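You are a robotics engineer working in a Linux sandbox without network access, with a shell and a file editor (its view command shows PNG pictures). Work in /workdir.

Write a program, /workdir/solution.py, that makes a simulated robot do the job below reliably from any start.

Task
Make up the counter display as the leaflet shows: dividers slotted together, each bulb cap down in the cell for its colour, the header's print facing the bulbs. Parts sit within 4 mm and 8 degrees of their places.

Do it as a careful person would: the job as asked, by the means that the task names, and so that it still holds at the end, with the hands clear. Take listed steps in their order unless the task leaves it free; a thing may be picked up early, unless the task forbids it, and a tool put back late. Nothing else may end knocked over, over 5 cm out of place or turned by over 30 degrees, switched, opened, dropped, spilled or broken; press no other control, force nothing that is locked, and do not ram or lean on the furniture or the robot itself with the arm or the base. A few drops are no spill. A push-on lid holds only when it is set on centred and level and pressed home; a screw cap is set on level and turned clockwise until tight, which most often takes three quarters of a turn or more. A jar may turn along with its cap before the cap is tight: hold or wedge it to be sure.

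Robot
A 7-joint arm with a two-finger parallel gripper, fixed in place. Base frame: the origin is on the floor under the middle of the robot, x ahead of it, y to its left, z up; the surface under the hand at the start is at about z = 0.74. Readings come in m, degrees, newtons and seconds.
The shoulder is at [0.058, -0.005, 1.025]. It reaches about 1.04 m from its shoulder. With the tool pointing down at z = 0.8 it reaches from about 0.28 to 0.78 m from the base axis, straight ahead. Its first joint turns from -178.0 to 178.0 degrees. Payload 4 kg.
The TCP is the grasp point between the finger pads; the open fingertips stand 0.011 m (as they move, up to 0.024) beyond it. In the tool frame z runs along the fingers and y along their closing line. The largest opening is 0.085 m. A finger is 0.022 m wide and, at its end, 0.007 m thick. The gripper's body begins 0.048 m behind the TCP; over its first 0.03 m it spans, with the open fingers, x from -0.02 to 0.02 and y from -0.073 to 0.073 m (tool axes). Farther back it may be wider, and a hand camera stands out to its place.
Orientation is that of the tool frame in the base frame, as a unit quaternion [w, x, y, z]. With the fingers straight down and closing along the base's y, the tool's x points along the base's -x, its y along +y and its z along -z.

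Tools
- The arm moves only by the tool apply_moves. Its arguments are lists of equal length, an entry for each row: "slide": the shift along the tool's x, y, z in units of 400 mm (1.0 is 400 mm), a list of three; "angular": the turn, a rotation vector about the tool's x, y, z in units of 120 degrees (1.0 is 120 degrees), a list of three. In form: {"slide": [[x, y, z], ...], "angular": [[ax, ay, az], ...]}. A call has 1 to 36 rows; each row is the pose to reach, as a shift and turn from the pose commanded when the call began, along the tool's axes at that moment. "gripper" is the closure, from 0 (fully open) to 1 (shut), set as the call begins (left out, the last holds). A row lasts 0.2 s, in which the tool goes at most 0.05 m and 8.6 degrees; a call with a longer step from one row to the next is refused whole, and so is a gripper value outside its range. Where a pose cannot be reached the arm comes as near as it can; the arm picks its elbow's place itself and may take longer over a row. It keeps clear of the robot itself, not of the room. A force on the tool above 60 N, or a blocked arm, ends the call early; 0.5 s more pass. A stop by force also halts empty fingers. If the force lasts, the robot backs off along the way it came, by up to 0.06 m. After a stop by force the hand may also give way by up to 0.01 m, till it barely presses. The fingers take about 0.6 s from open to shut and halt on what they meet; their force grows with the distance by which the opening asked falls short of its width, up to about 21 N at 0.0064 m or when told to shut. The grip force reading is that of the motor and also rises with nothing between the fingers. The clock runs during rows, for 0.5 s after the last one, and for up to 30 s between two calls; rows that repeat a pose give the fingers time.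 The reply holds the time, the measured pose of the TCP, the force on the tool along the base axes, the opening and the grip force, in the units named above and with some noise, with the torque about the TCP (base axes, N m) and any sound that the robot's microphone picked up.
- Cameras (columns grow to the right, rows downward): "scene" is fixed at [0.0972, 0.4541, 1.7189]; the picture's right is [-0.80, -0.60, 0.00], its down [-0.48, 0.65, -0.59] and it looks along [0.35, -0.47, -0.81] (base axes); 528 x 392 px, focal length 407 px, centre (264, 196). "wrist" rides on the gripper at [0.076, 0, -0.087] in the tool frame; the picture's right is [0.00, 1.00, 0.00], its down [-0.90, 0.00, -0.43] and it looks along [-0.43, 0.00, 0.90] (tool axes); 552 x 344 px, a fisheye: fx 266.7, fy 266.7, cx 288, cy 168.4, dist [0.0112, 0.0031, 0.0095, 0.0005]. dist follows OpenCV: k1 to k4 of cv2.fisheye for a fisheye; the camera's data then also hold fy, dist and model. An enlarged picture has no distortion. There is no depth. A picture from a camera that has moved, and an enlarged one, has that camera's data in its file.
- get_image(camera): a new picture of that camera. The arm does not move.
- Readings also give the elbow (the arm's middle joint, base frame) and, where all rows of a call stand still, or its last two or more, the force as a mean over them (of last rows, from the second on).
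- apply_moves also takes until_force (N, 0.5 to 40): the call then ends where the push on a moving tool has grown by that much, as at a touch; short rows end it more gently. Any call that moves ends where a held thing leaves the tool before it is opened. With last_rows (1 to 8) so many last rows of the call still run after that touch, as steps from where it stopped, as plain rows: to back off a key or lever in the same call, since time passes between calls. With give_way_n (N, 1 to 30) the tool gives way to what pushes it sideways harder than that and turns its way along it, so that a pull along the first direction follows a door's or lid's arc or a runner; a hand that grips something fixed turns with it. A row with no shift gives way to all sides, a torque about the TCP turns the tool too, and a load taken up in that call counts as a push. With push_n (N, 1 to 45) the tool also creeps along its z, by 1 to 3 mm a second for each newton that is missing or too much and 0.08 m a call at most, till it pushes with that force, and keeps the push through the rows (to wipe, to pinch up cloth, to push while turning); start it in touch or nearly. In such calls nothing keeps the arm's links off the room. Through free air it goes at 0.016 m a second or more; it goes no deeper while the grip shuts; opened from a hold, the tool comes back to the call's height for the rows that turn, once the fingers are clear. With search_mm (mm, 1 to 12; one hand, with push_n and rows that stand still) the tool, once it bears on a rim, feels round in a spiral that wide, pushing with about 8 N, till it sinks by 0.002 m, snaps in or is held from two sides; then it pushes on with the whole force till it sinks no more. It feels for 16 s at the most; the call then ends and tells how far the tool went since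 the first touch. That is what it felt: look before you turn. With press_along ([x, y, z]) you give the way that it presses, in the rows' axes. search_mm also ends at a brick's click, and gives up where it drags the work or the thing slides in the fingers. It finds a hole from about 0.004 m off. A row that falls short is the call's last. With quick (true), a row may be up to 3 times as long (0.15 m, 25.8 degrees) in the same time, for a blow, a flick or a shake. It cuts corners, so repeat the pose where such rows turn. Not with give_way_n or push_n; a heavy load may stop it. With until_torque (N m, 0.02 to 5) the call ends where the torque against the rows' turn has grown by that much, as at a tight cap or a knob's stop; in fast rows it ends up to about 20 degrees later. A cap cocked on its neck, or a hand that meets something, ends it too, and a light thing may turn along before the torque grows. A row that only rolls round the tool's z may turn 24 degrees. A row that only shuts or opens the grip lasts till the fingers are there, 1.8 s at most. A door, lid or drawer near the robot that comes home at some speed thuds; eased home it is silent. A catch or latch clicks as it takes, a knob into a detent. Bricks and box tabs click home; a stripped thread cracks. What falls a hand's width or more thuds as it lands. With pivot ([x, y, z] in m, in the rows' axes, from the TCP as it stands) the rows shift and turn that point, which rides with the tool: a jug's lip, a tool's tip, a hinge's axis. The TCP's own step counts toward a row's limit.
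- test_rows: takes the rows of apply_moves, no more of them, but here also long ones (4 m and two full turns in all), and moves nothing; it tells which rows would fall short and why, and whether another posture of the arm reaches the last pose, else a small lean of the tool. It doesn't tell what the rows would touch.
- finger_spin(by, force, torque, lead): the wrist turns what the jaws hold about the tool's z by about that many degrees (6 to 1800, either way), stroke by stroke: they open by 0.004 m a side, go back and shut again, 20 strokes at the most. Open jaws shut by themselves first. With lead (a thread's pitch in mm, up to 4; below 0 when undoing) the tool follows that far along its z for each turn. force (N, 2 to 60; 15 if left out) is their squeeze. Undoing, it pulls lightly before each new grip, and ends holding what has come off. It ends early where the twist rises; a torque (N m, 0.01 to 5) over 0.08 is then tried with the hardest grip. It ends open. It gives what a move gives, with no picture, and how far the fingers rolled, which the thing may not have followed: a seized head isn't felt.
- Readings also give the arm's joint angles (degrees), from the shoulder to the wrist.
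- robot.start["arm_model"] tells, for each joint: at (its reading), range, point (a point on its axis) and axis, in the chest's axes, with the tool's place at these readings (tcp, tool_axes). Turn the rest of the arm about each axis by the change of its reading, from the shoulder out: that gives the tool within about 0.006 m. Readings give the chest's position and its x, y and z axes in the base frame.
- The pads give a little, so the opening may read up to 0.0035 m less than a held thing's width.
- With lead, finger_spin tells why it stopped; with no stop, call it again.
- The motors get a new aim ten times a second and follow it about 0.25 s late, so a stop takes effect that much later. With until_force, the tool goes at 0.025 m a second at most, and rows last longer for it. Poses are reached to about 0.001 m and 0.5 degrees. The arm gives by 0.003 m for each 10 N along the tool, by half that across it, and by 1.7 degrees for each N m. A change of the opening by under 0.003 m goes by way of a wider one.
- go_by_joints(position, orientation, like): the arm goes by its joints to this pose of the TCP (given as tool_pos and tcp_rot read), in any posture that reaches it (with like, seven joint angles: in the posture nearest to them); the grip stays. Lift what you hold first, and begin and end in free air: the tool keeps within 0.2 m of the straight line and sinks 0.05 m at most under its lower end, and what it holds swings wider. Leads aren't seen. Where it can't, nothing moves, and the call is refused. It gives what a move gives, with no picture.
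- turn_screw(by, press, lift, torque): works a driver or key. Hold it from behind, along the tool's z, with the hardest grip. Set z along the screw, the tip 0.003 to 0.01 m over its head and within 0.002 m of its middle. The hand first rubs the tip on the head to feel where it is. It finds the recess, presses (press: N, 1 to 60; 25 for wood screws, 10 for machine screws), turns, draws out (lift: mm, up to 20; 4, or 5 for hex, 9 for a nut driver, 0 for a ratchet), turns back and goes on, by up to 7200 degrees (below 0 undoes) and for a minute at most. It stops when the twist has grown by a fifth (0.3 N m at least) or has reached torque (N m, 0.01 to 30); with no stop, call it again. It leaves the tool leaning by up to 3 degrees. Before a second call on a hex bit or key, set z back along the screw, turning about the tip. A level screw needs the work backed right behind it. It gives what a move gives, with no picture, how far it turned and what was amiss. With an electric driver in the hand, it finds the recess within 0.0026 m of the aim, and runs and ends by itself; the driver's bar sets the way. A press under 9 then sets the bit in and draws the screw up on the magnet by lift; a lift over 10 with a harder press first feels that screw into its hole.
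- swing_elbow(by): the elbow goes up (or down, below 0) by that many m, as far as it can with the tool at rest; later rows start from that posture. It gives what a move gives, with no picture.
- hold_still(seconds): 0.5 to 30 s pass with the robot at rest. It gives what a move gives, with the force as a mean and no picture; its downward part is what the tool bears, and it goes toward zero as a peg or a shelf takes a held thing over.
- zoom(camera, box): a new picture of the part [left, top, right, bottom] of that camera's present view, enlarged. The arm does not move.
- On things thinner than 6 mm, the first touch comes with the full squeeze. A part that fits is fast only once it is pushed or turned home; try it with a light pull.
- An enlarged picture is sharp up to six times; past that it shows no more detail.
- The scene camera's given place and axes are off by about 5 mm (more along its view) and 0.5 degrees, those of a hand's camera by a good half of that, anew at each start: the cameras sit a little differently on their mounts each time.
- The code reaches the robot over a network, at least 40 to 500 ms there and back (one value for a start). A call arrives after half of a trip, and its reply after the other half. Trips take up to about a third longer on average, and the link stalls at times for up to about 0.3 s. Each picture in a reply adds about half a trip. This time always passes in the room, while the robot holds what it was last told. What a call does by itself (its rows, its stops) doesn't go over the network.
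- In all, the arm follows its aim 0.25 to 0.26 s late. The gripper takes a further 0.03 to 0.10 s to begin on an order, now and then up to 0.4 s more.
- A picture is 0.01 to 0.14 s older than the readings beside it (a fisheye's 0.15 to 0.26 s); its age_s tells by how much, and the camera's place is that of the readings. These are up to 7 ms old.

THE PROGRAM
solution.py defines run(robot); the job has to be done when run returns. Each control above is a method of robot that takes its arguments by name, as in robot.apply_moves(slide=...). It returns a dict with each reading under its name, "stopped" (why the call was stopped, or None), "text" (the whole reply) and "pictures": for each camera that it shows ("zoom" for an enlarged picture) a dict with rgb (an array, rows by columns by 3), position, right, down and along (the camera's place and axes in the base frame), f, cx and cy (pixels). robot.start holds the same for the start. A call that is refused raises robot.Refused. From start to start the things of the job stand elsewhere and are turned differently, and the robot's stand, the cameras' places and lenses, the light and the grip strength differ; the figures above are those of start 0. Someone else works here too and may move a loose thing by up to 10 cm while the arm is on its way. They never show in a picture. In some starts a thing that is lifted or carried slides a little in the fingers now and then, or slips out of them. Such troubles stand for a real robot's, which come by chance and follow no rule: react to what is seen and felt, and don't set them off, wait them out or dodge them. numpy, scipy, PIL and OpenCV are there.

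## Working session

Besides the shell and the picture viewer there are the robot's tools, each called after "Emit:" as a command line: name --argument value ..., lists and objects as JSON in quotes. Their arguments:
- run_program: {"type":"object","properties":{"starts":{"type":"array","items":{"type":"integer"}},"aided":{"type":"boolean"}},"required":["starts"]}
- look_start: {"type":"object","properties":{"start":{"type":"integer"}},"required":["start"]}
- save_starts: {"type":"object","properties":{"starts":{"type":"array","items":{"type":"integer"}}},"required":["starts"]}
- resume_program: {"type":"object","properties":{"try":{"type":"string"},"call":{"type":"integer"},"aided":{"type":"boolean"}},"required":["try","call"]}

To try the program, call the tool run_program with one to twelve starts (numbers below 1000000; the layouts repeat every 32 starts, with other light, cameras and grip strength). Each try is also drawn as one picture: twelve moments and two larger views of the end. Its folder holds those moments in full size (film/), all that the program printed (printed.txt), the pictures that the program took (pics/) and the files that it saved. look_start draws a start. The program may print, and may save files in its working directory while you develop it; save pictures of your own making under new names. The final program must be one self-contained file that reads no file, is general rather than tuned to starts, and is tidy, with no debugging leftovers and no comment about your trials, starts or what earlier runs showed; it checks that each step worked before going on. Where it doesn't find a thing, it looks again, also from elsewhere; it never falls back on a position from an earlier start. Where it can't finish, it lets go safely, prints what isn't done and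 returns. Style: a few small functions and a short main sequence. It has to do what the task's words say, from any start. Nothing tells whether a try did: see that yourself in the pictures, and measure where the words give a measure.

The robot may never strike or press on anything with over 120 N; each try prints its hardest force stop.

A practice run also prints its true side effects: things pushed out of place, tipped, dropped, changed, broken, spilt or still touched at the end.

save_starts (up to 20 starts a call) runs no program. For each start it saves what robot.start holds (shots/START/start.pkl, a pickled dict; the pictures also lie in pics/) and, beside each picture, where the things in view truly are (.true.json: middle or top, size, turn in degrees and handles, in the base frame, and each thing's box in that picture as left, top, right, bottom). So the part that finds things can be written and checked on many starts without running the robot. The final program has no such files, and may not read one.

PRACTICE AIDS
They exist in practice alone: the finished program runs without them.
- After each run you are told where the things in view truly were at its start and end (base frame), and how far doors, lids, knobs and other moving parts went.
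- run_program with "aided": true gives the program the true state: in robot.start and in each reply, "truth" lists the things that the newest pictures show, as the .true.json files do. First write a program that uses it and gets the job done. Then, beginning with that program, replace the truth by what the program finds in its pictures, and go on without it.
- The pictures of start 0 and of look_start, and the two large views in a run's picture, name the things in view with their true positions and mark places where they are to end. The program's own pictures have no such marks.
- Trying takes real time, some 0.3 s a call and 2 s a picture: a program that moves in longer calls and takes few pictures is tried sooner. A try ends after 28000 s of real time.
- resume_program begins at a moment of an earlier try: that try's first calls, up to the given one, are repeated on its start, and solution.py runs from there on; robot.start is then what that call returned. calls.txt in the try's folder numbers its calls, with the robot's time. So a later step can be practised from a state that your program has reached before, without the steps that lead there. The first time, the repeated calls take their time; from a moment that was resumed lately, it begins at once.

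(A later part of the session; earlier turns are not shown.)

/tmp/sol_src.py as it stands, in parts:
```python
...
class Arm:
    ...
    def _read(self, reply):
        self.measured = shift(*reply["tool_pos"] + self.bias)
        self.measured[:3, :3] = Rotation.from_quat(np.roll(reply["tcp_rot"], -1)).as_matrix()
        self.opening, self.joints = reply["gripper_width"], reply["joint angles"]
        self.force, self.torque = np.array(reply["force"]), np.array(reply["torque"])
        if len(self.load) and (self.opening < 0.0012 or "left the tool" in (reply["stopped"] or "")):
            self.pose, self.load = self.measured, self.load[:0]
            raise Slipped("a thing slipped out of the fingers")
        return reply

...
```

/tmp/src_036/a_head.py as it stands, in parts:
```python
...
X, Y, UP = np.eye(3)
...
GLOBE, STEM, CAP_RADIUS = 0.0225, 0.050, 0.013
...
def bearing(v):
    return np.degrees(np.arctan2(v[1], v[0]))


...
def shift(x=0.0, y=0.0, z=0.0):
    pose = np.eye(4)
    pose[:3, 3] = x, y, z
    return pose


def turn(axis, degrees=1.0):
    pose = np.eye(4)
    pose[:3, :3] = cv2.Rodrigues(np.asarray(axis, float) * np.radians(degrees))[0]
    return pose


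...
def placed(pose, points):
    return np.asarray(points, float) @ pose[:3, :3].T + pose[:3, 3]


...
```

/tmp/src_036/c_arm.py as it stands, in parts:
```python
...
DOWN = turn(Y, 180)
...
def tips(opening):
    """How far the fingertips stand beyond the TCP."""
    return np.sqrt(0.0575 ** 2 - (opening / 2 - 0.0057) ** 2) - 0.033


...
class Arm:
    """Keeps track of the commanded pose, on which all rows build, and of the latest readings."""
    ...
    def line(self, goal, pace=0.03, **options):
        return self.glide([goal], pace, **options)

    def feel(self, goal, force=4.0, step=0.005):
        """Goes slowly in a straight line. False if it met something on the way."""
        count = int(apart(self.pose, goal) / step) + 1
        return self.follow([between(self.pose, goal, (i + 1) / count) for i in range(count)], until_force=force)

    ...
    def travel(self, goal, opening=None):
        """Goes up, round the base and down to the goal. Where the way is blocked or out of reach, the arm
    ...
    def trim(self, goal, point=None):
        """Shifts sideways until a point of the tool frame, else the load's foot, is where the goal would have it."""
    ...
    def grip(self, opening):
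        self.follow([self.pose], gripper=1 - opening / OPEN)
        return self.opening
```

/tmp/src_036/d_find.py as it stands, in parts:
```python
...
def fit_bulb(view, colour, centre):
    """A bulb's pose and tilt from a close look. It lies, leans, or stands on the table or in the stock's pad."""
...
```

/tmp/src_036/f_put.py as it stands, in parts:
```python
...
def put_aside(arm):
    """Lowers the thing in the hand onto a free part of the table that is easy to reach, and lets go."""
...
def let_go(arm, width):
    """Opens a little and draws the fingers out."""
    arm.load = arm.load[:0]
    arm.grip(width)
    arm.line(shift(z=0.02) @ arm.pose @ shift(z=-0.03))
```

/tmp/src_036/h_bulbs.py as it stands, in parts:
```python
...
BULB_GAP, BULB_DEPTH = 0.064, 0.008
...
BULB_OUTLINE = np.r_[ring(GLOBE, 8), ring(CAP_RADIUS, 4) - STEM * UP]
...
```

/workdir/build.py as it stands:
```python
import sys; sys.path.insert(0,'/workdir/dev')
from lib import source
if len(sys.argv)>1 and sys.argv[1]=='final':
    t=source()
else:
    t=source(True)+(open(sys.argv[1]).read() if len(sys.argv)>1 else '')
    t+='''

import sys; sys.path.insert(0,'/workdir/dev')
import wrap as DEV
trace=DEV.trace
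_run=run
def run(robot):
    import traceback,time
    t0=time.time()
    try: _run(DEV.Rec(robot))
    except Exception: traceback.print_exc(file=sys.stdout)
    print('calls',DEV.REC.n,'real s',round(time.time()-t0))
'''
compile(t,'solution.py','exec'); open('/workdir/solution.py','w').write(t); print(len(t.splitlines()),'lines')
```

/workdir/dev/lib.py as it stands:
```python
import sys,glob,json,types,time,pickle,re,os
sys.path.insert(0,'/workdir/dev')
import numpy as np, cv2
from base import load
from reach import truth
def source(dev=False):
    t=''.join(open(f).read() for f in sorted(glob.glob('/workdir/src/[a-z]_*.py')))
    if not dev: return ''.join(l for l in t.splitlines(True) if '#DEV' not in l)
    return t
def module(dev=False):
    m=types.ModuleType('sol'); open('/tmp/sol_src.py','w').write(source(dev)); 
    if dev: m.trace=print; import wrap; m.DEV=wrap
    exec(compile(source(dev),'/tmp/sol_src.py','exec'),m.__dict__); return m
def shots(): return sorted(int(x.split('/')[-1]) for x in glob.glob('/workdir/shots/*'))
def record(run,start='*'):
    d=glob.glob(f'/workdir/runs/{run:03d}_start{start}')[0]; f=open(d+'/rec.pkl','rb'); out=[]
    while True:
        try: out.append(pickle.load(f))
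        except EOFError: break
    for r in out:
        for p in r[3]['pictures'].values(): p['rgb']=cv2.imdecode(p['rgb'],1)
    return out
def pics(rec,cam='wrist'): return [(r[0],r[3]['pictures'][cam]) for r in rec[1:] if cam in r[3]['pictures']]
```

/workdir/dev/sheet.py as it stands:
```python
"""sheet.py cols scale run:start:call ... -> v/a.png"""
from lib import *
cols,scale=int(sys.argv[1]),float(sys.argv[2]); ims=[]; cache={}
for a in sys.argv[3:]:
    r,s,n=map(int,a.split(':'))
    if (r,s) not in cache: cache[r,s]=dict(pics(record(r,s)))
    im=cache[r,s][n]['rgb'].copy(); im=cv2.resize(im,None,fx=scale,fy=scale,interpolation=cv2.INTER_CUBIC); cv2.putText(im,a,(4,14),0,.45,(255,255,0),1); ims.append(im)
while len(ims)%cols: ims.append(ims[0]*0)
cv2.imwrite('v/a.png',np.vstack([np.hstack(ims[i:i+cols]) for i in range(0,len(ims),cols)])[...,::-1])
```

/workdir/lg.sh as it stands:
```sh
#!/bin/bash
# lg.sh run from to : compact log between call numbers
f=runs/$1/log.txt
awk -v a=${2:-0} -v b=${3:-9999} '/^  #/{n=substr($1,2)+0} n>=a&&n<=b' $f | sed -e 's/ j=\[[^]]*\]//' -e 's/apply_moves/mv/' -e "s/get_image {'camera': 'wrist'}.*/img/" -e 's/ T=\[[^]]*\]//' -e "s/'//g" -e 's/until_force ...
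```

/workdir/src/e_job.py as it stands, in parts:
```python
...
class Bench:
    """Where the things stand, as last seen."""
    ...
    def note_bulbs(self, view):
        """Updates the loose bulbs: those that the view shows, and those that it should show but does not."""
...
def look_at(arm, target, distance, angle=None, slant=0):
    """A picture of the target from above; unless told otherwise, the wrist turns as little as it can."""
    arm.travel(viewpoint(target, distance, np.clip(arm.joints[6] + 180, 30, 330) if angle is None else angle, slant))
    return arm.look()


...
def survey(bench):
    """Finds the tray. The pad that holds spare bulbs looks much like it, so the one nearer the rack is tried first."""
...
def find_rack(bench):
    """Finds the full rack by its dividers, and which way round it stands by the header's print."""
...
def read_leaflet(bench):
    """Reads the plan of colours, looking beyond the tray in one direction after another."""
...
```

```bash
cd /workdir; ./lg.sh 038_start72 274 294 210 | grep -v "img"; echo; ./lg.sh 038_start72 113 128 170 | grep -v "img\|globe";  echo; ./lg.sh 038_start65 84 104 170 | grep -v "img"
```

```text
  #274 mv {rows: 8} t=578.0 p=[0.4748, -0.4067, 0.9199] F=[0.1, -0.1, -0.6] w=0.0646 g=0.0  
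  #276 mv {rows: 15} t=582.3 p=[0.5421, -0.197, 1.0564] F=[0.1, -0.5, 0.1] w=0.0646 g=0.0  
BULBS [(r, [0.525, -0.112, 0.79]), (g, [0.776, -0.227, 0.79]), (b, [0.596, -0.359, 0.762])]
  #278 mv {rows: 10} t=585.6 p=[0.5754, -0.3829, 0.8927] F=[0.7, 0.4, -0.5] w=0.0646 g=0.1  
GRIP (345, 44, 45) 160.0721660281781
  #280 mv {gripper: 0.247, rows: 14} t=590.3 p=[0.6238, -0.3269, 0.8219] F=[0.0, 0.2, 0.4] w=0.0646 g=0.1  
   globe 0.9791666666666666
NOTE lying bulb at [ 0.596 -0.358  0.762] cap toward -150
   low look miss [ 0.  -0.1  0.1] z 0.7625
   TRUE bulb err mm [ 0.4 -0.7 -0.1] tilt 76 yaw 140.0
  #282 mv {uf: 4.0, rows: 12} t=593.2 p=[0.6086, -0.3451, 0.7895] F=[-0.4, 0.3, 1.1] w=0.0646 g=0.6 stopped in row 11: force; the commanded pose now lies on the rows line, as far along as the tool got stopped i
  #283 mv {gripper: 0.247, rows: 1} t=594.0 p=[0.6091, -0.3449, 0.7896] F=[0.1, -0.4, 0.9] w=0.0646 g=0.0  
  #284 mv {rows: 5} t=595.6 p=[0.6189, -0.331, 0.8349] F=[-0.3, 0.2, 0.3] w=0.0646 g=0.0  
  #285 mv {rows: 13} t=599.1 p=[0.5614, -0.3607, 0.8928] F=[-0.2, 0.7, 0.5] w=0.0646 g=0.0  
GRIP (345, 40, 45) 146.8875356720432
  #287 mv {gripper: 0.247, rows: 14} t=604.1 p=[0.6249, -0.3248, 0.8197] F=[0.9, -0.5, 0.1] w=0.0646 g=0.0  
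   globe 0.9791666666666666
NOTE lying bulb at [ 0.596 -0.357  0.762] cap toward -148
   low look miss [ 0.1 -0.2  0. ] z 0.7625
   TRUE bulb err mm [ 0.4 -0.5 -0.1] tilt 76 yaw 140.0
  #289 mv {uf: 4.0, rows: 12} t=607.2 p=[0.6096, -0.3428, 0.7895] F=[-0.1, 0.3, -0.1] w=0.0646 g=0.7 stopped in row 10: force; the commanded pose now lies on the rows line, as far along as the tool got stopped 
  #290 mv {gripper: 0.247, rows: 1} t=608.0 p=[0.6099, -0.3427, 0.7895] F=[0.3, 0.1, -0.2] w=0.0646 g=0.2  
  #291 mv {rows: 5} t=609.6 p=[0.6227, -0.3289, 0.8333] F=[0.1, 0.0, -0.8] w=0.0646 g=0.1  
  #292 mv {rows: 14} t=613.0 p=[0.5644, -0.3622, 0.8911] F=[0.9, 0.5, 1.1] w=0.0646 g=0.1  
GRIP (345, 44, 45) 156.6744347418561
  #294 mv {gripper: 0.247, rows: 13} t=618.3 p=[0.6257, -0.3276, 0.8227] F=[0.2, -0.7, -0.2] w=0.0646 g=0.0  

  #113 mv {gripper: 0.247, rows: 8} t=231.3 p=[0.3538, 0.1975, 0.8665] F=[0.0, -0.2, 1.1] w=0.0643 g=0.1  
   low look miss [-0.3 -0.3  0.2] z 0.79
  #115 mv {uf: 4.0, rows: 13} t=234.7 p=[0.3531, 0.1994, 0.8035] F=[0.5, -0.1, 1.1] w=0.0643 g=0.1  
  #116 mv {gripper: 1.0, rows: 1} t=236.7 p=[0.3534, 0.1995, 0.8042] F=[0.5, -0.6, -0.3] w=0.0449 g=39.6  
  #117 mv {rows: 6} t=238.4 p=[0.355, 0.1998, 0.8328] F=[-0.3, 0.0, -0.1] w=0.0449 g=38.5  
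  #118 mv {rows: 14} t=241.9 p=[0.598, 0.1629, 0.8928] F=[-0.5, -0.1, -1.4] w=0.0449 g=38.3  
   tray fit [ 0.0047 -0.0038  0.0048] [18. 15.  0. 23. 66.] [18. 15.  0. 24. 73.]
   held [ 0.     -0.      0.0026] tray [ 0.0047 -0.0038]
  #120 mv {uf: 4.0, rows: 14} t=245.6 p=[0.5961, 0.1577, 0.8264] F=[0.7, -0.1, 0.0] w=0.0449 g=38.5  
  #121 mv {rows: 2} t=246.6 p=[0.5956, 0.1567, 0.8263] F=[-0.5, 0.3, -0.4] w=0.0449 g=38.0  
  #122 mv {uf: 5.0, rows: 9} t=248.6 p=[0.5961, 0.1568, 0.8139] F=[0.6, 0.1, 0.2] w=0.0449 g=37.5 stopped in row 7: force; the commanded pose now lies on the rows line, a
   short of seat 0.008301369512680123
  #123 mv {push_n: 7, search_mm: 4, press_along: [(0.004469242477391451), (-0.00011592847213269422), (0.9999900061661958)], rows: 3} t=266.4 p=[0.595, 0.1571, 0.8041] F=[
  #124 mv {gripper: 0.412, rows: 1} t=267.8 p=[0.595, 0.1571, 0.8042] F=[0.4, -0.3, 0.7] w=0.0504 g=0.1  
  #125 mv {rows: 5} t=269.4 p=[0.5909, 0.1602, 0.8494] F=[0.7, -0.4, 0.7] w=0.0504 g=0.0  
   seated miss [-0.5  3.3 -1.2]
  #127 mv {rows: 6} t=271.5 p=[0.5797, 0.1445, 0.9694] F=[0.7, 0.6, 0.8] w=0.0504 g=0.1  

   card fit [-0.0008 -0.0193] 42 42
   end -1 False -3.7 0.32200533 -0.16024674475193024
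   TRUE card err mm [1.5 0.7 0. ] yaw 0.4 tilt 0
  #85 mv {uf: 4.0, rows: 10} t=183.3 p=[0.7247, 0.0574, 0.7879] F=[-1.0, 0.0, -0.8] w=0.0186 g=0.2  
  #86 mv {gripper: 1.0, rows: 1} t=184.6 p=[0.7242, 0.057, 0.7881] F=[0.5, -0.3, -0.1] w=0.0024 g=16.4  
  #87 mv {rows: 7} t=186.8 p=[0.7237, 0.0567, 0.8177] F=[-0.2, 0.7, 0.0] w=0.0024 g=16.1  
  #88 mv {rows: 22} t=188.9 p=[0.7173, 0.0217, 0.9705] F=[0.5, -2.2, -0.9] w=0.0001 g=18.0 stopped in row 7: the held thing left the tool stopped in row 7: the held thing
NOTE card slipped
  #89 mv {gripper: 0.776, rows: 1} t=190.1 p=[0.7169, 0.0255, 0.9703] F=[1.2, 0.2, -0.4] w=0.0187 g=0.1  
  #90 mv {rows: 5} t=191.8 p=[0.7175, 0.0264, 1.0201] F=[-0.1, -0.5, 0.1] w=0.0187 g=0.1  
  #91 mv {rows: 14} t=195.4 p=[0.7099, 0.0318, 1.021] F=[0.2, -0.9, 0.2] w=0.0187 g=0.0  
   stray 0.5548182 [0.6991 0.0585 0.742 ]
  #93 mv {rows: 7} t=200.2 p=[0.6727, 0.0747, 0.8809] F=[0.4, 0.0, 0.5] w=0.0187 g=0.0  
   strip fit [ 0.0006 -0.0007  0.012   0.8971 -1.8703 -0.2915] [0.9583 0.5    1.     0.4583] [np.float32(0.018993616), np.float32(0.5263383)]
   strip none 0.6505047
  #95 mv {rows: 9} t=203.9 p=[0.6412, -0.0655, 1.0232] F=[-0.4, 0.1, 0.3] w=0.0187 g=0.1  
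   stray 0.5630519 [0.7012 0.0608 0.742 ]
  #97 mv {rows: 9} t=209.1 p=[0.6749, 0.078, 0.8817] F=[1.3, 0.4, 0.2] w=0.0187 g=0.1  
   strip fit [-0.     -0.001   0.0119  0.5999 -1.9699 -0.2917] [0.9583 0.5    0.9583 0.4583] [np.float32(0.016180083), np.float32(0.4401217)]
   strip none 0.62959313
  #99 mv {rows: 12} t=213.3 p=[0.5764, -0.1826, 1.028] F=[0.3, 0.0, -0.4] w=0.0187 g=0.0  
   stray 0.20903108 [ 0.52   -0.1931  0.742 ]
  #101 mv {rows: 10} t=218.7 p=[0.6962, 0.0556, 0.962] F=[-0.3, -0.3, 0.2] w=0.0187 g=0.1  
   rack [0.99, 0.82, 0.3, 0.28] 0.012806248474865705
GRIP (-0.014, 0, 0, 0, 180) 3.242007736539473
  #103 mv {gripper: 0.776, rows: 17} t=223.9 p=[0.7118, 0.064, 0.8301] F=[0.5, -0.7, -0.8] w=0.0187 g=0.0  
   card fit [ 0.0001 -0.8932] 20 42
```

```bash
cd /workdir; python dev/sheet.py 2 1.25 38:72:279 38:72:281 38:65:92 38:65:94; ./lg.sh 038_start72 255 274 150 | grep -v "img"; ./lg.sh 038_start65 104 190 150 | grep  "strip\|rack\|short of\|NOTE\|stray" | head -60
```

```text
  #255 mv {gripper: 1.0, rows: 1} t=538.3 p=[0.6936, -0.3615, 0.805] F=[0.4, -0.8, 0.0] w=0.0448 g=38.9  
  #256 mv {rows: 6} t=540.1 p=[0.6932, -0.3607, 0.8338] F=[-0.7, 0.1, 0.3] w=0.0448 g=39.5  
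  #257 mv {rows: 22} t=545.2 p=[0.4653, 0.2048, 0.8928] F=[0.3, 0.8, 0.7] w=0.0448 g=39.6  
   tray fit [ 0.0009 -0.0028 -0.645 ] [ 4.  4. 22.  0. 21.] [ 4.  9. 22.  0. 26.]
   globe 0.7916666666666666
   held [-0. -0.  0.] tray [ 0.0009 -0.0028]
   TRUE held bulb moved in hand mm (tool axes) [-0.   0.4 -0. ] left after look [-0.   0.4 -0. ] tilt 0
  #259 mv {uf: 4.0, rows: 13} t=548.8 p=[0.4633, 0.2021, 0.8294] F=[0.1, 0.2, -0.6] w=0.0448 g=39.8  
  #260 mv {rows: 2} t=549.8 p=[0.4635, 0.2039, 0.8294] F=[-0.2, 0.5, -0.4] w=0.0448 g=39.6  
  #261 mv {uf: 5.0, rows: 9} t=551.5 p=[0.4637, 0.2047, 0.8196] F=[0.0, -0.2, 0.3] w=0.0448 g=39.4 stopped in row 6: force; the commanded pose now lie
   short of seat 0.010637800563396693
  #262 mv {push_n: 7, search_mm: 4, press_along: [(-0.07080592277843342), (-0.0029639874525197382), (0.9974857072048076)], rows: 3} t=556.7 p=[0.4635,
  #263 mv {gripper: 0.412, rows: 1} t=558.0 p=[0.4635, 0.2024, 0.8091] F=[-0.1, -1.0, 0.1] w=0.0502 g=0.0  
  #264 mv {rows: 5} t=559.6 p=[0.4627, 0.2014, 0.8587] F=[-0.2, 0.4, -0.7] w=0.0502 g=0.0  
   globe 0.9375
   seated miss [-1.  -1.2  0.7]
  #266 mv {rows: 21} t=564.8 p=[0.4769, -0.3963, 0.9188] F=[-0.2, 0.8, -0.5] w=0.0502 g=0.1  
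   cap 76 0.7865 True 0.0 0.0 1.0
   cap 50 0.7865 True 0.0 0.0 1.0
GRIP (165, 0, 315) 0.20131621220492377
  #268 mv {gripper: 0.247, rows: 8} t=567.9 p=[0.5088, -0.4137, 0.8653] F=[-0.4, 0.2, -0.2] w=0.0639 g=0.1  
   globe 1.0
   low look miss [ 1.9  1.3 -0.7] z 0.79
  #270 mv {uf: 4.0, rows: 13} t=571.3 p=[0.5096, -0.4121, 0.8029] F=[-0.1, 0.5, 0.2] w=0.0639 g=0.0  
  #271 mv {gripper: 1.0, rows: 1} t=572.7 p=[0.5099, -0.4123, 0.8032] F=[-0.5, 0.1, -0.5] w=0.0002 g=31.8  
  #272 mv {gripper: 0.247, rows: 1} t=574.1 p=[0.5099, -0.4123, 0.8032] F=[-0.5, -0.5, 0.0] w=0.0646 g=0.1  
  #273 mv {rows: 5} t=575.7 p=[0.5087, -0.4116, 0.8538] F=[-0.1, -0.1, 0.1] w=0.0646 g=0.1  
  #274 mv {rows: 8} t=578.0 p=[0.4748, -0.4067, 0.9199] F=[0.1, -0.1, -0.6] w=0.0646 g=0.0  
   stray 0.60799134 [0.698  0.0586 0.742 ]
   strip fit [ 0.0009 -0.0021  0.0121  0.2336 -2.0046 -0.2945] [0.9167 0.5    0.9583 0.4583] [np.float32(0.020934463), np.float32(0.51125157)]
   strip none 0.64008486
   stray 0.5533314 [0.6994 0.0615 0.742 ]
   strip fit [-0.0017 -0.0012  0.0123 -1.1933 -2.3601 -0.2861] [0.9583 0.5    1.     0.4167] [np.float32(0.021391422), np.float32(0.545393)]
   strip none 0.6575947
   stray 0.23806773 [ 0.588  -0.1271  0.742 ]
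   rack [0.98, 0.82, 0.32, 0.29] 0.0020000000000000018
   stray 0.6239858 [0.6982 0.058  0.742 ]
   strip fit [-0.0007 -0.0023  0.012   0.4092 -2.0028 -0.2945] [0.9167 0.4583 1.     0.4583] [np.float32(0.024098545), np.float32(0.49877238)]
   strip none 0.63680446
   stray 0.5729412 [0.7004 0.0615 0.742 ]
   strip fit [-0.0009 -0.0021  0.0123 -0.5351 -2.222  -0.2892] [0.9167 0.5    0.9583 0.4583] [np.float32(0.027119607), np.float32(0.4924528)]
   strip none 0.6433421
   stray 0.19133328 [ 0.584  -0.1331  0.742 ]
   rack [0.98, 0.82, 0.32, 0.28] 1.750660213180272e-18
   stray 0.6143642 [0.6989 0.0579 0.742 ]
   strip fit [-0.001  -0.0019  0.0121  0.2616 -2.0244 -0.2914] [0.9167 0.4167 1.     0.4583] [np.float32(0.019259185), np.float32(0.4872613)]
   strip none 0.639388
   stray 0.5569307 [0.7004 0.0615 0.742 ]
   strip fit [-0.0007 -0.0024  0.0123 -0.1356 -2.1089 -0.2929] [0.9167 0.4583 0.9583 0.4583] [np.float32(0.019370377), np.float32(0.50527817)]
   strip none 0.64638823
   stray 0.19773763 [ 0.52   -0.1931  0.742 ]
   rack [0.98, 0.82, 0.3, 0.28] 1.750660213180272e-18
   stray 0.6227956 [0.698  0.0579 0.742 ]
   strip fit [-0.0001 -0.0027  0.0122  0.3989 -1.9749 -0.2943] [0.9583 0.5    1.     0.4583] [np.float32(0.032980025), np.float32(0.51300657)]
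   strip none 0.6432528
   stray 0.5704086 [0.7004 0.0615 0.742 ]
   strip fit [-0.0009 -0.0021  0.0122 -0.7381 -2.2572 -0.2911] [0.9167 0.5    0.9583 0.4583] [np.float32(0.020338535), np.float32(0.48408985)]
   strip none 0.6397133
   stray 0.20893821 [ 0.52   -0.1931  0.742 ]
   rack [0.98, 0.81, 0.32, 0.28] 1.750660213180272e-18
   stray 0.60442597 [0.6994 0.0574 0.742 ]
   strip fit [-0.0006 -0.0014  0.0123  0.2149 -2.0146 -0.2977] [0.9583 0.4583 0.9583 0.4583] [np.float32(0.026733816), np.float32(0.52283597)]
   strip none 0.6426242
   stray 0.5720188 [0.7004 0.0615 0.742 ]
   strip fit [-0.     -0.0021  0.0121  0.7067 -1.9341 -0.2933] [0.9583 0.5    0.9583 0.4583] [np.float32(0.01835972), np.float32(0.5218587)]
   strip none 0.64468205
   stray 0.17065074 [ 0.584  -0.1351  0.758 ]
   rack [0.98, 0.82, 0.31, 0.27] 1.750660213180272e-18
   stray 0.609489 [0.6971 0.0589 0.742 ]
   strip fit [-0.0008 -0.0012  0.0121 -0.9451 -2.3071 -0.2865] [0.9167 0.5    1.     0.4583] [np.float32(0.020781279), np.float32(0.5388627)]
   strip none 0.65177095
   stray 0.554968 [0.7004 0.0615 0.742 ]
   strip fit [-0.0008 -0.0021  0.0124 -0.5465 -2.2262 -0.2906] [0.9167 0.5    0.9583 0.4583] [np.float32(0.0258905), np.float32(0.5267512)]
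   strip none 0.6479207
   stray 0.22694103 [ 0.52   -0.1931  0.742 ]
   rack [0.98, 0.81, 0.3, 0.26] 1.750660213180272e-18
```

View /workdir/v/a.png

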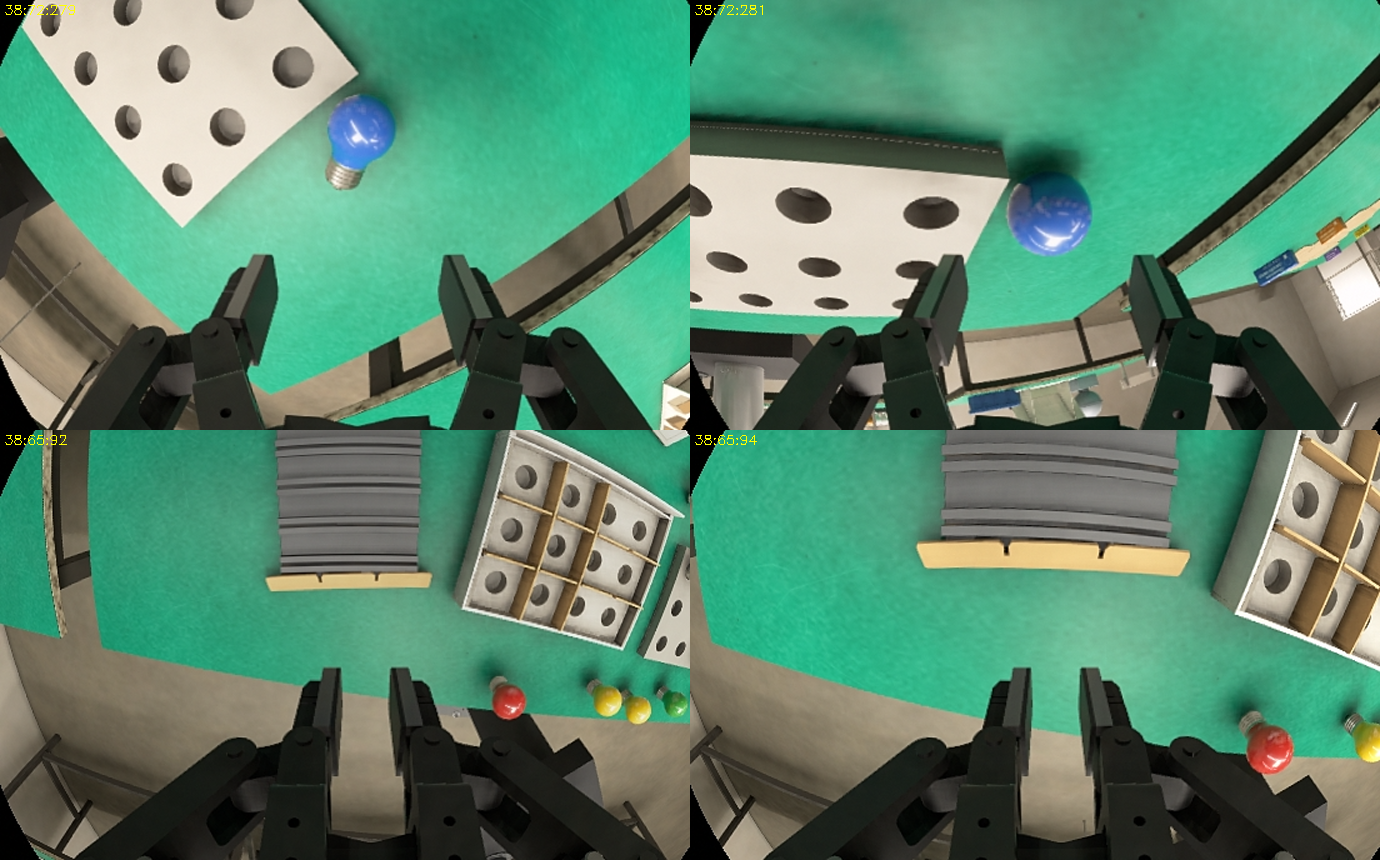

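```bash
cd /workdir; ./lg.sh 033_start36 21 31 230 | grep -v "img"; ./lg.sh 033_start38 19 22 230 | grep -v "img"; echo; ./lg.sh 038_start76 27 50 170 | grep -v "img"; cd dev; python - <<'E'
from lib import *
for run,s in ((38,72),(38,76),(33,40),(38,45)):
    last=None; out=[]
    for n,name,kw,q in record(run,s):
        t=[t for t in q.get('truth') or [] if 'tray' in t['name']]
        if t:
            p=np.array(t[0]['centre'][:2])*1000
            if last is not None and np.linalg.norm(p-last)>1.5: out.append(f'#{n} {(p-last).round()}')
            last=p
    print(run,s,*out)
E
```

```text
   card fit [-0.0011  0.4362] 30 28
   end -1 True 4.8 0.27842176 -0.15837778151035306
   TRUE card err mm [1.2 0.8 0. ] yaw 0.6 tilt 0
  #22 mv {uf: 4.0, rows: 10} t=54.8 p=[0.1076, 0.6326, 0.7866] F=[0.0, -0.2, -0.1] w=0.0186 g=0.0  
  #23 mv {gripper: 1.0, rows: 1} t=55.8 p=[0.1076, 0.632, 0.7868] F=[-0.2, 0.7, 0.1] w=0.0022 g=18.0  
  #24 mv {rows: 7} t=57.9 p=[0.1074, 0.6326, 0.8172] F=[-0.1, -0.3, -1.0] w=0.0001 g=19.7  
NOTE card slipped
  #25 mv {gripper: 0.776, rows: 1} t=58.9 p=[0.1074, 0.6325, 0.817] F=[0.2, 0.6, 0.3] w=0.0186 g=0.1  
  #26 mv {rows: 5} t=60.6 p=[0.1076, 0.6328, 0.8666] F=[-0.5, -0.3, 0.1] w=0.0186 g=0.1  
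  #27 mv {rows: 17} t=64.7 p=[0.0999, 0.6262, 1.0209] F=[-0.3, 0.0, -1.3] w=0.0186 g=0.1  
   stray 0.12863214 [0.1066 0.5308 0.742 ]
  #29 mv {rows: 8} t=69.8 p=[0.2267, 0.467, 1.0241] F=[0.1, 0.7, -0.3] w=0.0186 g=0.0  
   stray 0.10848285 [0.0935 0.5076 0.774 ]
  #31 mv {rows: 7} t=75.0 p=[0.3273, 0.3557, 1.0278] F=[1.2, 0.1, 0.2] w=0.0186 g=0.0  
  #19 mv {uf: 4.0, rows: 9} t=47.1 p=[0.1104, 0.6564, 0.788] F=[-0.2, 1.0, -0.2] w=0.0182 g=0.0  
  #20 mv {gripper: 1.0, rows: 1} t=48.2 p=[0.1111, 0.6561, 0.7882] F=[0.1, -0.2, 0.5] w=0.0024 g=29.5  
  #21 mv {rows: 7} t=50.2 p=[0.1125, 0.6569, 0.8177] F=[-0.1, 0.5, -0.8] w=0.0002 g=27.7  
NOTE card slipped
  #22 mv {gripper: 0.776, rows: 1} t=51.3 p=[0.1126, 0.6569, 0.8176] F=[0.0, -0.8, -0.3] w=0.0185 g=0.1  

  #27 mv {rows: 16} t=74.4 p=[0.4403, 0.3932, 0.8682] F=[0.5, -0.5, 0.5] w=0.0024 g=31.7  
   tray fit [-0.0002  0.0001 -0.0175] [19. 24. 14.  1. 94.] [19. 24. 14.  1. 96.]
   end 1 False -1.5 0.36503822 -0.008293163962661998
   held [-0.0005  0.     -0.    ] tray [-0.0002  0.0001]
   TRUE held divider moved in hand mm (tool axes) [-0.5  0.1 -0.7] left after look [ 0.   0.1 -0.7] tilt 0
  #29 mv {uf: 4.0, rows: 9} t=77.0 p=[0.4397, 0.3909, 0.8226] F=[0.4, 0.6, 0.0] w=0.0024 g=30.9  
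  #30 mv {rows: 2} t=78.0 p=[0.4399, 0.3928, 0.8233] F=[0.4, 0.0, -0.1] w=0.0024 g=31.6  
  #31 mv {uf: 5.0, rows: 9} t=79.7 p=[0.4406, 0.3928, 0.8151] F=[-0.5, 0.1, 0.0] w=0.0024 g=31.4 stopped in row 5: force; the commanded pose now lies on the rows line, as
   short of seat 0.013935504384120168
  #32 mv {push_n: 7, search_mm: 4, press_along: [(0.0009950387925264197), (0.0038722593974220916), (0.9999920077205423)], rows: 3} t=92.1 p=[0.4333, 0.4019, 0.7996] F=[-4
  #33 mv {gripper: 0.847, rows: 1} t=93.5 p=[0.4332, 0.4018, 0.7995] F=[-0.4, 0.3, -0.3] w=0.0127 g=0.1  
  #34 mv {rows: 5} t=95.1 p=[0.4344, 0.4012, 0.847] F=[0.1, -0.1, 0.0] w=0.0127 g=0.1  
  #35 mv {rows: 11} t=97.9 p=[0.3036, 0.3279, 0.8843] F=[0.5, 0.5, 0.8] w=0.0127 g=0.1  
   tray fit [-0.0007  0.0045  0.236 ] [14.  0. 22.  0. 18.] [ 14.   6.  23.  11. 116.]
   card fit [0.0049 0.0875] 27 28
   seated ends [4.7 5.1]
NOTE divider not seated
  #37 mv {gripper: 0.776, rows: 11} t=101.1 p=[0.4329, 0.4004, 0.8417] F=[-0.2, -0.7, 0.5] w=0.0191 g=0.1  
  #38 mv {uf: 4.0, rows: 10} t=103.7 p=[0.4338, 0.4009, 0.7982] F=[0.9, 0.8, 0.9] w=0.0191 g=0.1  
  #39 mv {gripper: 1.0, rows: 1} t=104.7 p=[0.4338, 0.4009, 0.7982] F=[0.9, 0.7, 0.0] w=0.0023 g=31.3  
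  #40 mv {rows: 7} t=106.7 p=[0.4337, 0.4006, 0.8287] F=[-0.1, -0.1, 0.3] w=0.0023 g=32.0  
  #41 mv {rows: 4} t=108.1 p=[0.4403, 0.3912, 0.8656] F=[-0.9, -0.4, 0.1] w=0.0023 g=31.4  
   tray fit [-0.0044  0.0044  0.3376] [18.  1. 14.  0. 16.] [18. 24. 14.  2. 93.]
   end 1 False -2.2 0.36023337 -0.1514848470687866
   held [-0.0012  0.      0.    ] tray None
   TRUE held divider moved in hand mm (tool axes) [-1.5  0.4 -3.3] left after look [-0.3  0.4 -3.3] tilt 0
  #43 mv {rows: 8} t=110.7 p=[0.3759, 0.395, 1.0281] F=[0.0, 0.3, 0.8] w=0.0023 g=31.3  
   tray fit [-0.0004 -0.0008  1.3348] [ 24.  18.  24.  18. 132.] [ 24.  18.  24.  22. 133.]
  #45 mv {rows: 8} t=113.7 p=[0.4332, 0.4014, 0.8672] F=[0.2, -0.2, 0.4] w=0.0023 g=31.6  
   tray fit [-0.0003 -0.0002  0.0313] [19. 24. 14.  1. 94.] [19. 24. 14.  1. 96.]
   end 1 False -0.7 0.366347 0.014752523973584255
   held [0.0003 0.     0.    ] tray [-0.0003 -0.0002]
   TRUE held divider moved in hand mm (tool axes) [ 0.2  0.3 -2.6] left after look [-0.1  0.3 -2.6] tilt 0
  #47 mv {uf: 4.0, rows: 9} t=116.4 p=[0.4339, 0.3999, 0.8232] F=[-0.4, 0.3, 0.0] w=0.0023 g=31.5  
  #48 mv {rows: 2} t=117.4 p=[0.4348, 0.4008, 0.8237] F=[0.8, -0.2, -0.2] w=0.0023 g=31.8  
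  #49 mv {rows: 2} t=118.4 p=[0.4338, 0.401, 0.8236] F=[-0.2, -0.8, -0.6] w=0.0023 g=31.9  
  #50 mv {uf: 5.0, rows: 9} t=120.9 p=[0.4336, 0.4014, 0.8028] F=[0.7, 0.2, 1.7] w=0.0023 g=31.4 stopped in row 9: force; the commanded pose now lies on the rows line, as
   short of seat 0.0017217288078962278
38 72 #107 [-4. -5.] #123 [-4. -2.] #124 [0. 3.] #148 [-3. -2.] #165 [-2. -4.] #246 [-3. -1.]
38 76 #32 [-7.  9.] #131 [-1. -2.] #145 [-1.  4.] #146 [-1. -2.] #161 [-2.  5.] #245 [-5.  5.] #290 [-2.  1.] #291 [-1.  2.]
33 40 #159 [-2. -2.] #205 [ 4. -6.]
38 45 #141 [ 1. -2.] #188 [5. 5.]
```

```bash
cd /workdir/dev; cat > t_grope.py <<'E'
from lib import *
import sys
np.set_printoptions(precision=1,suppress=True)
for a in sys.argv[1:]:
    run,s=map(int,a.split(':')); rec=record(run,s); last=None; print(run,s)
    for i,(n,name,kw,q) in enumerate(rec):
        t=[t for t in q.get('truth') or [] if 'tray' in t['name']]
        p=np.array(t[0]['centre'][:2])*1000 if t else last
        if 'search_mm' in kw:
            q0=rec[i-1][3]; d=(np.array(q['tool_pos'])-q0['tool_pos'])*1000
            print('  #',n,'s',round(q['clock']-q0['clock']),'tool',d,'tray',p-last,'F0',q0['force'],'T0',q0['torque'],re.sub(r'; the commanded.*','',(q['stopped'] or ''))[:110], [l for l in q['text'].split('\n') if 'search' in l or 'sank' in l][:0])
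        last=p
E
python t_grope.py 38:72 38:76 33:40 38:45; python - <<'E'
from lib import *
print([q['text'] for n,_,kw,q in record(38,76) if n==245][0][:900])
E
```

```text
38 72
  # 107 s 18 tool [  0.2   1.  -10.5] tray [-4. -5.] F0 [-0.9, -0.1, -0.1] T0 [-0.02, 0.01, -0.03]  []
  # 123 s 18 tool [-1.1  0.3 -9.8] tray [-4. -2.] F0 [0.6, 0.1, 0.2] T0 [0.04, 0.0, -0.02]  []
  # 148 s 5 tool [ -2.1  -1.3 -10.5] tray [-3. -2.] F0 [-0.2, 2.1, 1.7] T0 [0.09, 0.06, 0.0] stopped in row 3: it sank and bears again, or is held from two sides []
  # 165 s 18 tool [ -1.   -0.9 -10.4] tray [-2. -4.] F0 [-0.2, 0.2, 0.7] T0 [0.0, 0.02, -0.02]  []
  # 181 s 5 tool [  1.1   1.  -11.1] tray [1. 0.] F0 [0.1, 0.1, 0.6] T0 [-0.01, 0.01, 0.01] stopped in row 3: it sank and bears again, or is held from two sides []
  # 246 s 18 tool [ -1.6   2.6 -10.7] tray [-3. -1.] F0 [-0.6, -0.7, 0.2] T0 [-0.03, 0.02, -0.02]  []
  # 262 s 5 tool [ -0.2  -2.2 -10.5] tray [ 1. -1.] F0 [0.0, -0.2, 0.3] T0 [-0.03, 0.03, -0.02] stopped in row 3: it sank and bears again, or is held from two sides []
38 76
  # 32 s 12 tool [ -7.3   9.1 -15.5] tray [-7.  9.] F0 [-0.5, 0.1, 0.0] T0 [0.01, 0.06, 0.01]  []
  # 145 s 18 tool [-2.6  1.  -9.7] tray [-1.  4.] F0 [0.4, 0.0, 0.1] T0 [-0.01, -0.01, 0.02]  []
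  # 161 s 18 tool [ -1.7   3.  -10.2] tray [-2.  5.] F0 [-0.1, 0.6, -0.4] T0 [0.01, 0.02, -0.02]  []
  # 193 s 4 tool [  0.1  -1.3 -10.6] tray [0. 0.] F0 [0.1, -1.1, 1.1] T0 [-0.01, -0.04, 0.0] stopped in row 3: it sank and bears again, or is held from two sides []
  # 212 s 3 tool [ -0.5  -1.  -10.7] tray [0. 0.] F0 [-0.2, -0.2, 0.5] T0 [-0.02, 0.0, 0.02] stopped in row 3: it sank and bears again, or is held from two sides []
  # 245 s 11 tool [ -4.8   6.4 -10.1] tray [-5.  5.] F0 [0.1, -0.6, -0.6] T0 [-0.03, 0.01, -0.02]  []
  # 290 s 16 tool [ -8.4   0.1 -10.3] tray [-2.  1.] F0 [0.2, 0.0, 0.1] T0 [-0.01, -0.04, 0.0]  []
33 40
  # 108 s 4 tool [ -0.8   1.3 -10.5] tray [0. 1.] F0 [0.3, 0.2, 1.0] T0 [0.01, 0.01, 0.03] stopped in row 3: it sank and bears again, or is held from two sides []
  # 125 s 4 tool [ -0.9  -1.2 -10.6] tray [ 0. -1.] F0 [0.3, -0.2, 0.1] T0 [0.0, 0.03, -0.02] stopped in row 3: it sank and bears again, or is held from two sides []
  # 142 s 4 tool [  0.   -1.  -10.9] tray [1. 0.] F0 [0.0, -0.1, -0.1] T0 [0.0, -0.01, 0.01] stopped in row 3: it sank and bears again, or is held from two sides []
  # 159 s 18 tool [  0.3  -0.5 -10.3] tray [-2. -2.] F0 [0.0, 0.8, -0.8] T0 [-0.03, 0.04, 0.01]  []
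  # 205 s 18 tool [  1.3  -5.6 -10.6] tray [ 4. -6.] F0 [-1.1, -0.4, -0.4] T0 [-0.01, 0.02, 0.01]  []
  # 220 s 18 tool [  0.2   0.  -10.3] tray [1. 0.] F0 [-0.5, 0.0, -0.4] T0 [-0.02, 0.0, 0.0]  []
  # 249 s 18 tool [  2.2   1.4 -10.5] tray [0. 1.] F0 [-0.4, 0.5, 0.0] T0 [0.02, -0.02, -0.01]  []
  # 267 s 3 tool [  0.1  -0.7 -10.3] tray [0. 0.] F0 [0.0, -0.3, -0.2] T0 [0.0, 0.0, -0.03] stopped in row 3: it sank and bears again, or is held from two sides []
  # 296 s 4 tool [ -0.2  -0.2 -10.2] tray [0. 0.] F0 [-0.2, -0.3, 0.2] T0 [0.01, -0.01, 0.03] stopped in row 3: it sank and bears again, or is held from two sides []
38 45
  # 44 s 19 tool [ -0.3  -0.4 -17.7] tray [0. 0.] F0 [0.4, 0.8, -0.2] T0 [0.03, 0.02, -0.03]  []
  # 141 s 18 tool [ -0.9  -1.8 -10.5] tray [ 1. -2.] F0 [-0.3, -0.9, -0.1] T0 [0.0, -0.02, -0.01]  []
  # 188 s 18 tool [  1.9   5.7 -10.3] tray [5. 5.] F0 [0.2, -0.5, -0.2] T0 [0.01, 0.0, 0.0]  []
  # 233 s 6 tool [  0.   -3.  -10.9] tray [0. 1.] F0 [-0.3, -0.6, 0.5] T0 [-0.02, 0.03, 0.02] stopped in row 3: it sank and bears again, or is held from two sides []
clock: 528.5
tool_pos: [0.3884, 0.3934, 0.8077]
tcp_rot: [0.002, 0.989, 0.145, -0.002]
force: [-3.2, -6.1, 7.7]
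mean force: [-0.3, -1.16, 6.36]
torque: [-0.25, 0.12, -0.01]
gripper_width: 0.0448
grip_force: 36.7
joint angles: [55.3, 42.9, 8.6, 90.9, -7.9, 47.2, -26.9]
elbow: [0.231, 0.2351, 1.3307]
joints allow a turn about the tool's z of: [190.0, -250.0]
the tool went since the first touch: [-0.0055, 0.0059, -0.0001]
chest position: [-0.0002, 0.0001, 1.0248]
chest axes: [[1.0, 0.0, 0.0002], [0.0, 1.0, 0.0002], [-0.0002, -0.0002, 1.0]]
```

```bash
cd /workdir; cat > dev/x_pinch.py <<'E'


def run(robot):
    bench = Bench(Arm(robot)); arm = bench.arm
    survey(bench); read_leaflet(bench); find_rack(bench)
    centre = np.array([0.357, -0.594, 0.7625])
    for high, yaw in ((0.003, 0), (0.006, 45), (0.009, 90), (0.009, 0), (0.011, 90), (0.013, 90)):
        for _ in range(2):
            view = look_at(arm, centre, 0.25 if _ else 0.36); bench.loose = []; bench.note_bulbs(view)
            centre = min([c for k, c in bench.loose if k == 'yellow'], key=lambda c: c[2])
        bulb, tilt = fit_bulb(view, 'yellow', centre)
        up = shift(*bulb[:3, 3]) @ turn(UP, bearing(bulb[:3, 0]))
        pick = min((up @ turn(UP, yaw + k) @ DOWN @ shift(z=-high - tips(2 * GLOBE)) for k in (0, 180)), key=strain)
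        arm.travel(pick @ shift(z=-0.06), BULB_GAP)
        ok = arm.feel(pick); arm.trim(pick, np.zeros(3)); w = arm.grip(0); z = arm.measured[2, 3] - pick[2, 3]
        arm.line(shift(z=0.03) @ arm.pose, 0.012); w2 = arm.opening
        print(high, yaw, tilt, ok, round(z, 4), w, w2, end=' ')
        if w2 > 0.03:
            arm.load = placed(inv(pick) @ up, BULB_OUTLINE)
            try:
                put_aside(arm); print('carried', end=' ')
            except Slipped:
                print('slipped', end=' ')
            centre = arm.pose[:3, 3] * [1, 1, 0] + 0.7625 * UP
        else:
            let_go(arm, BULB_GAP)
        print()
E
python build.py dev/x_pinch.py
```

```text
1481 lines
```

Emit:
run_program --starts '[1,33]' --aided true

```text
start 1: the program ran to its end; ended at 190 s after 92 calls; force stops 0; side effects: none; picture: runs/039_start1/film.png
truly, at the start (base frame, m): display tray middle [0.584, -0.193, 0.769], turned -137.0 degrees; long divider middle [0.819, -0.028, 0.761], turned -126.0 degrees; long divider middle [0.853, -0.052, 0.761], turned -126.0 degrees; short divider middle [0.716, 0.045, 0.761], turned -126.0 degrees; short divider middle [0.75, 0.021, 0.761], turned -126.0 degrees; short divider middle [0.784, -0.003, 0.761], turned -126.0 degrees; header card middle [0.885, -0.075, 0.823], turned -126.0 degrees; yellow party bulb middle [0.357, -0.594, 0.759], turned -121.0 degrees; blue party bulb middle [0.586, -0.584, 0.776], turned 75.0 degrees; green party bulb middle [0.228, -0.3, 0.776], turned 5.0 degrees; red party bulb middle [0.442, -0.388, 0.78], turned -135.0 degrees; blue party bulb middle [0.538, -0.439, 0.776], turned -121.0 degrees; green party bulb middle [0.126, -0.406, 0.776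], turned -52.0 degrees; red party bulb middle [0.406, -0.487, 0.776], turned -164.0 degrees; yellow party bulb middle [0.359, -0.16, 0.776], turned -160.0 degrees; green party bulb middle [0.159, -0.504, 0.776], turned 48.0 degrees
truly, at the end (base frame, m): long divider middle [0.819, -0.028, 0.761], turned -126.0 degrees; long divider middle [0.853, -0.052, 0.761], turned -126.0 degrees; short divider middle [0.716, 0.045, 0.761], turned -126.0 degrees; short divider middle [0.75, 0.021, 0.761], turned -126.0 degrees; short divider middle [0.784, -0.003, 0.761], turned -126.0 degrees; header card middle [0.885, -0.075, 0.823], turned -126.0 degrees; yellow party bulb middle [0.051, -0.475, 0.759], turned -148.0 degrees; blue party bulb middle [0.586, -0.584, 0.776], turned 75.0 degrees; green party bulb middle [0.228, -0.3, 0.776], turned 5.0 degrees; red party bulb middle [0.442, -0.388, 0.78], turned -135.0 degrees; green party bulb middle [0.126, -0.406, 0.776], turned -52.0 degrees; red party bulb middle [0.406, -0.487, 0.776], turned -164.0 degrees; yellow party bulb middle [0.359, -0.16, 0.776], turned -160.0 degrees; green party bulb middle [0.159, -0.504, 0.776], turned 48.0 degrees; yellow party bulb middle [0.29, -0.213, 0.776], turned 107.0 degrees; blue party bulb middle [0.267, -0.388, 0.78], turned -135.0 degrees
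0.003 0 76 True 0.0018 0.0432 0.0432 carried 
0.006 45 76 True -0.0009 0.0431 0.0431 carried 
0.009 90 76 True 0.0011 0.0002 0.0002 
0.009 0 76 True 0.0005 0.0393 0.0393 carried 
0.011 90 76 True 0.0128 0.0001 0.0001 
0.013 90 76 True 0.0108 0.0 0.0 
calls 92 real s 105

start 33: the program ran to its end; ended at 207 s after 93 calls; force stops 0; side effects: none; picture: runs/039_start33/film.png
truly, at the start (base frame, m): display tray middle [0.584, -0.193, 0.769], turned -137.0 degrees; long divider middle [0.819, -0.028, 0.761], turned -126.0 degrees; long divider middle [0.853, -0.052, 0.761], turned -126.0 degrees; short divider middle [0.716, 0.045, 0.761], turned -126.0 degrees; short divider middle [0.75, 0.021, 0.761], turned -126.0 degrees; short divider middle [0.784, -0.003, 0.761], turned -126.0 degrees; header card middle [0.885, -0.075, 0.823], turned -126.0 degrees; yellow party bulb middle [0.357, -0.594, 0.759], turned -121.0 degrees; blue party bulb middle [0.586, -0.584, 0.776], turned 75.0 degrees; green party bulb middle [0.228, -0.3, 0.776], turned 5.0 degrees; red party bulb middle [0.442, -0.388, 0.78], turned -135.0 degrees; blue party bulb middle [0.538, -0.439, 0.776], turned -121.0 degrees; green party bulb middle [0.126, -0.406, 0.776], turned -52.0 degrees; red party bulb middle [0.406, -0.487, 0.776], turned -164.0 degrees; yellow party bulb middle [0.359, -0.16, 0.776], turned -160.0 degrees; green party bulb middle [0.159, -0.504, 0.776], turned 48.0 degrees
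truly, at the end (base frame, m): display tray middle [0.584, -0.193, 0.769], turned -137.0 degrees; long divider middle [0.819, -0.028, 0.761], turned -126.0 degrees; long divider middle [0.853, -0.052, 0.761], turned -126.0 degrees; short divider middle [0.716, 0.045, 0.761], turned -126.0 degrees; short divider middle [0.75, 0.021, 0.761], turned -126.0 degrees; short divider middle [0.784, -0.003, 0.761], turned -126.0 degrees; header card middle [0.885, -0.075, 0.823], turned -126.0 degrees; yellow party bulb middle [0.054, -0.478, 0.759], turned -148.0 degrees; blue party bulb middle [0.586, -0.584, 0.776], turned 75.0 degrees; green party bulb middle [0.228, -0.3, 0.776], turned 5.0 degrees; red party bulb middle [0.442, -0.388, 0.78], turned -135.0 degrees; blue party bulb middle [0.538, -0.439, 0.776], turned -121.0 degrees; green party bulb middle [0.126, -0.406, 0.776], turned -52.0 degrees; red party bulb middle [0.406, -0.487, 0.776], turned -164.0 degrees; yellow party bulb middle [0.359, -0.16, 0.776], turned -160.0 degrees; green party bulb middle [0.159, -0.504, 0.776], turned 48.0 degrees
0.003 0 76 True -0.0007 0.0438 0.0438 carried 
0.006 45 76 True -0.0 0.0422 0.0422 carried 
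0.009 90 76 True 0.0025 0.037 0.0 
0.009 0 76 True 0.0002 0.0396 0.0396 carried 
0.011 90 76 True 0.0127 0.0002 0.0002 
0.013 90 76 True 0.0111 0.0 0.0 
calls 93 real s 119
```

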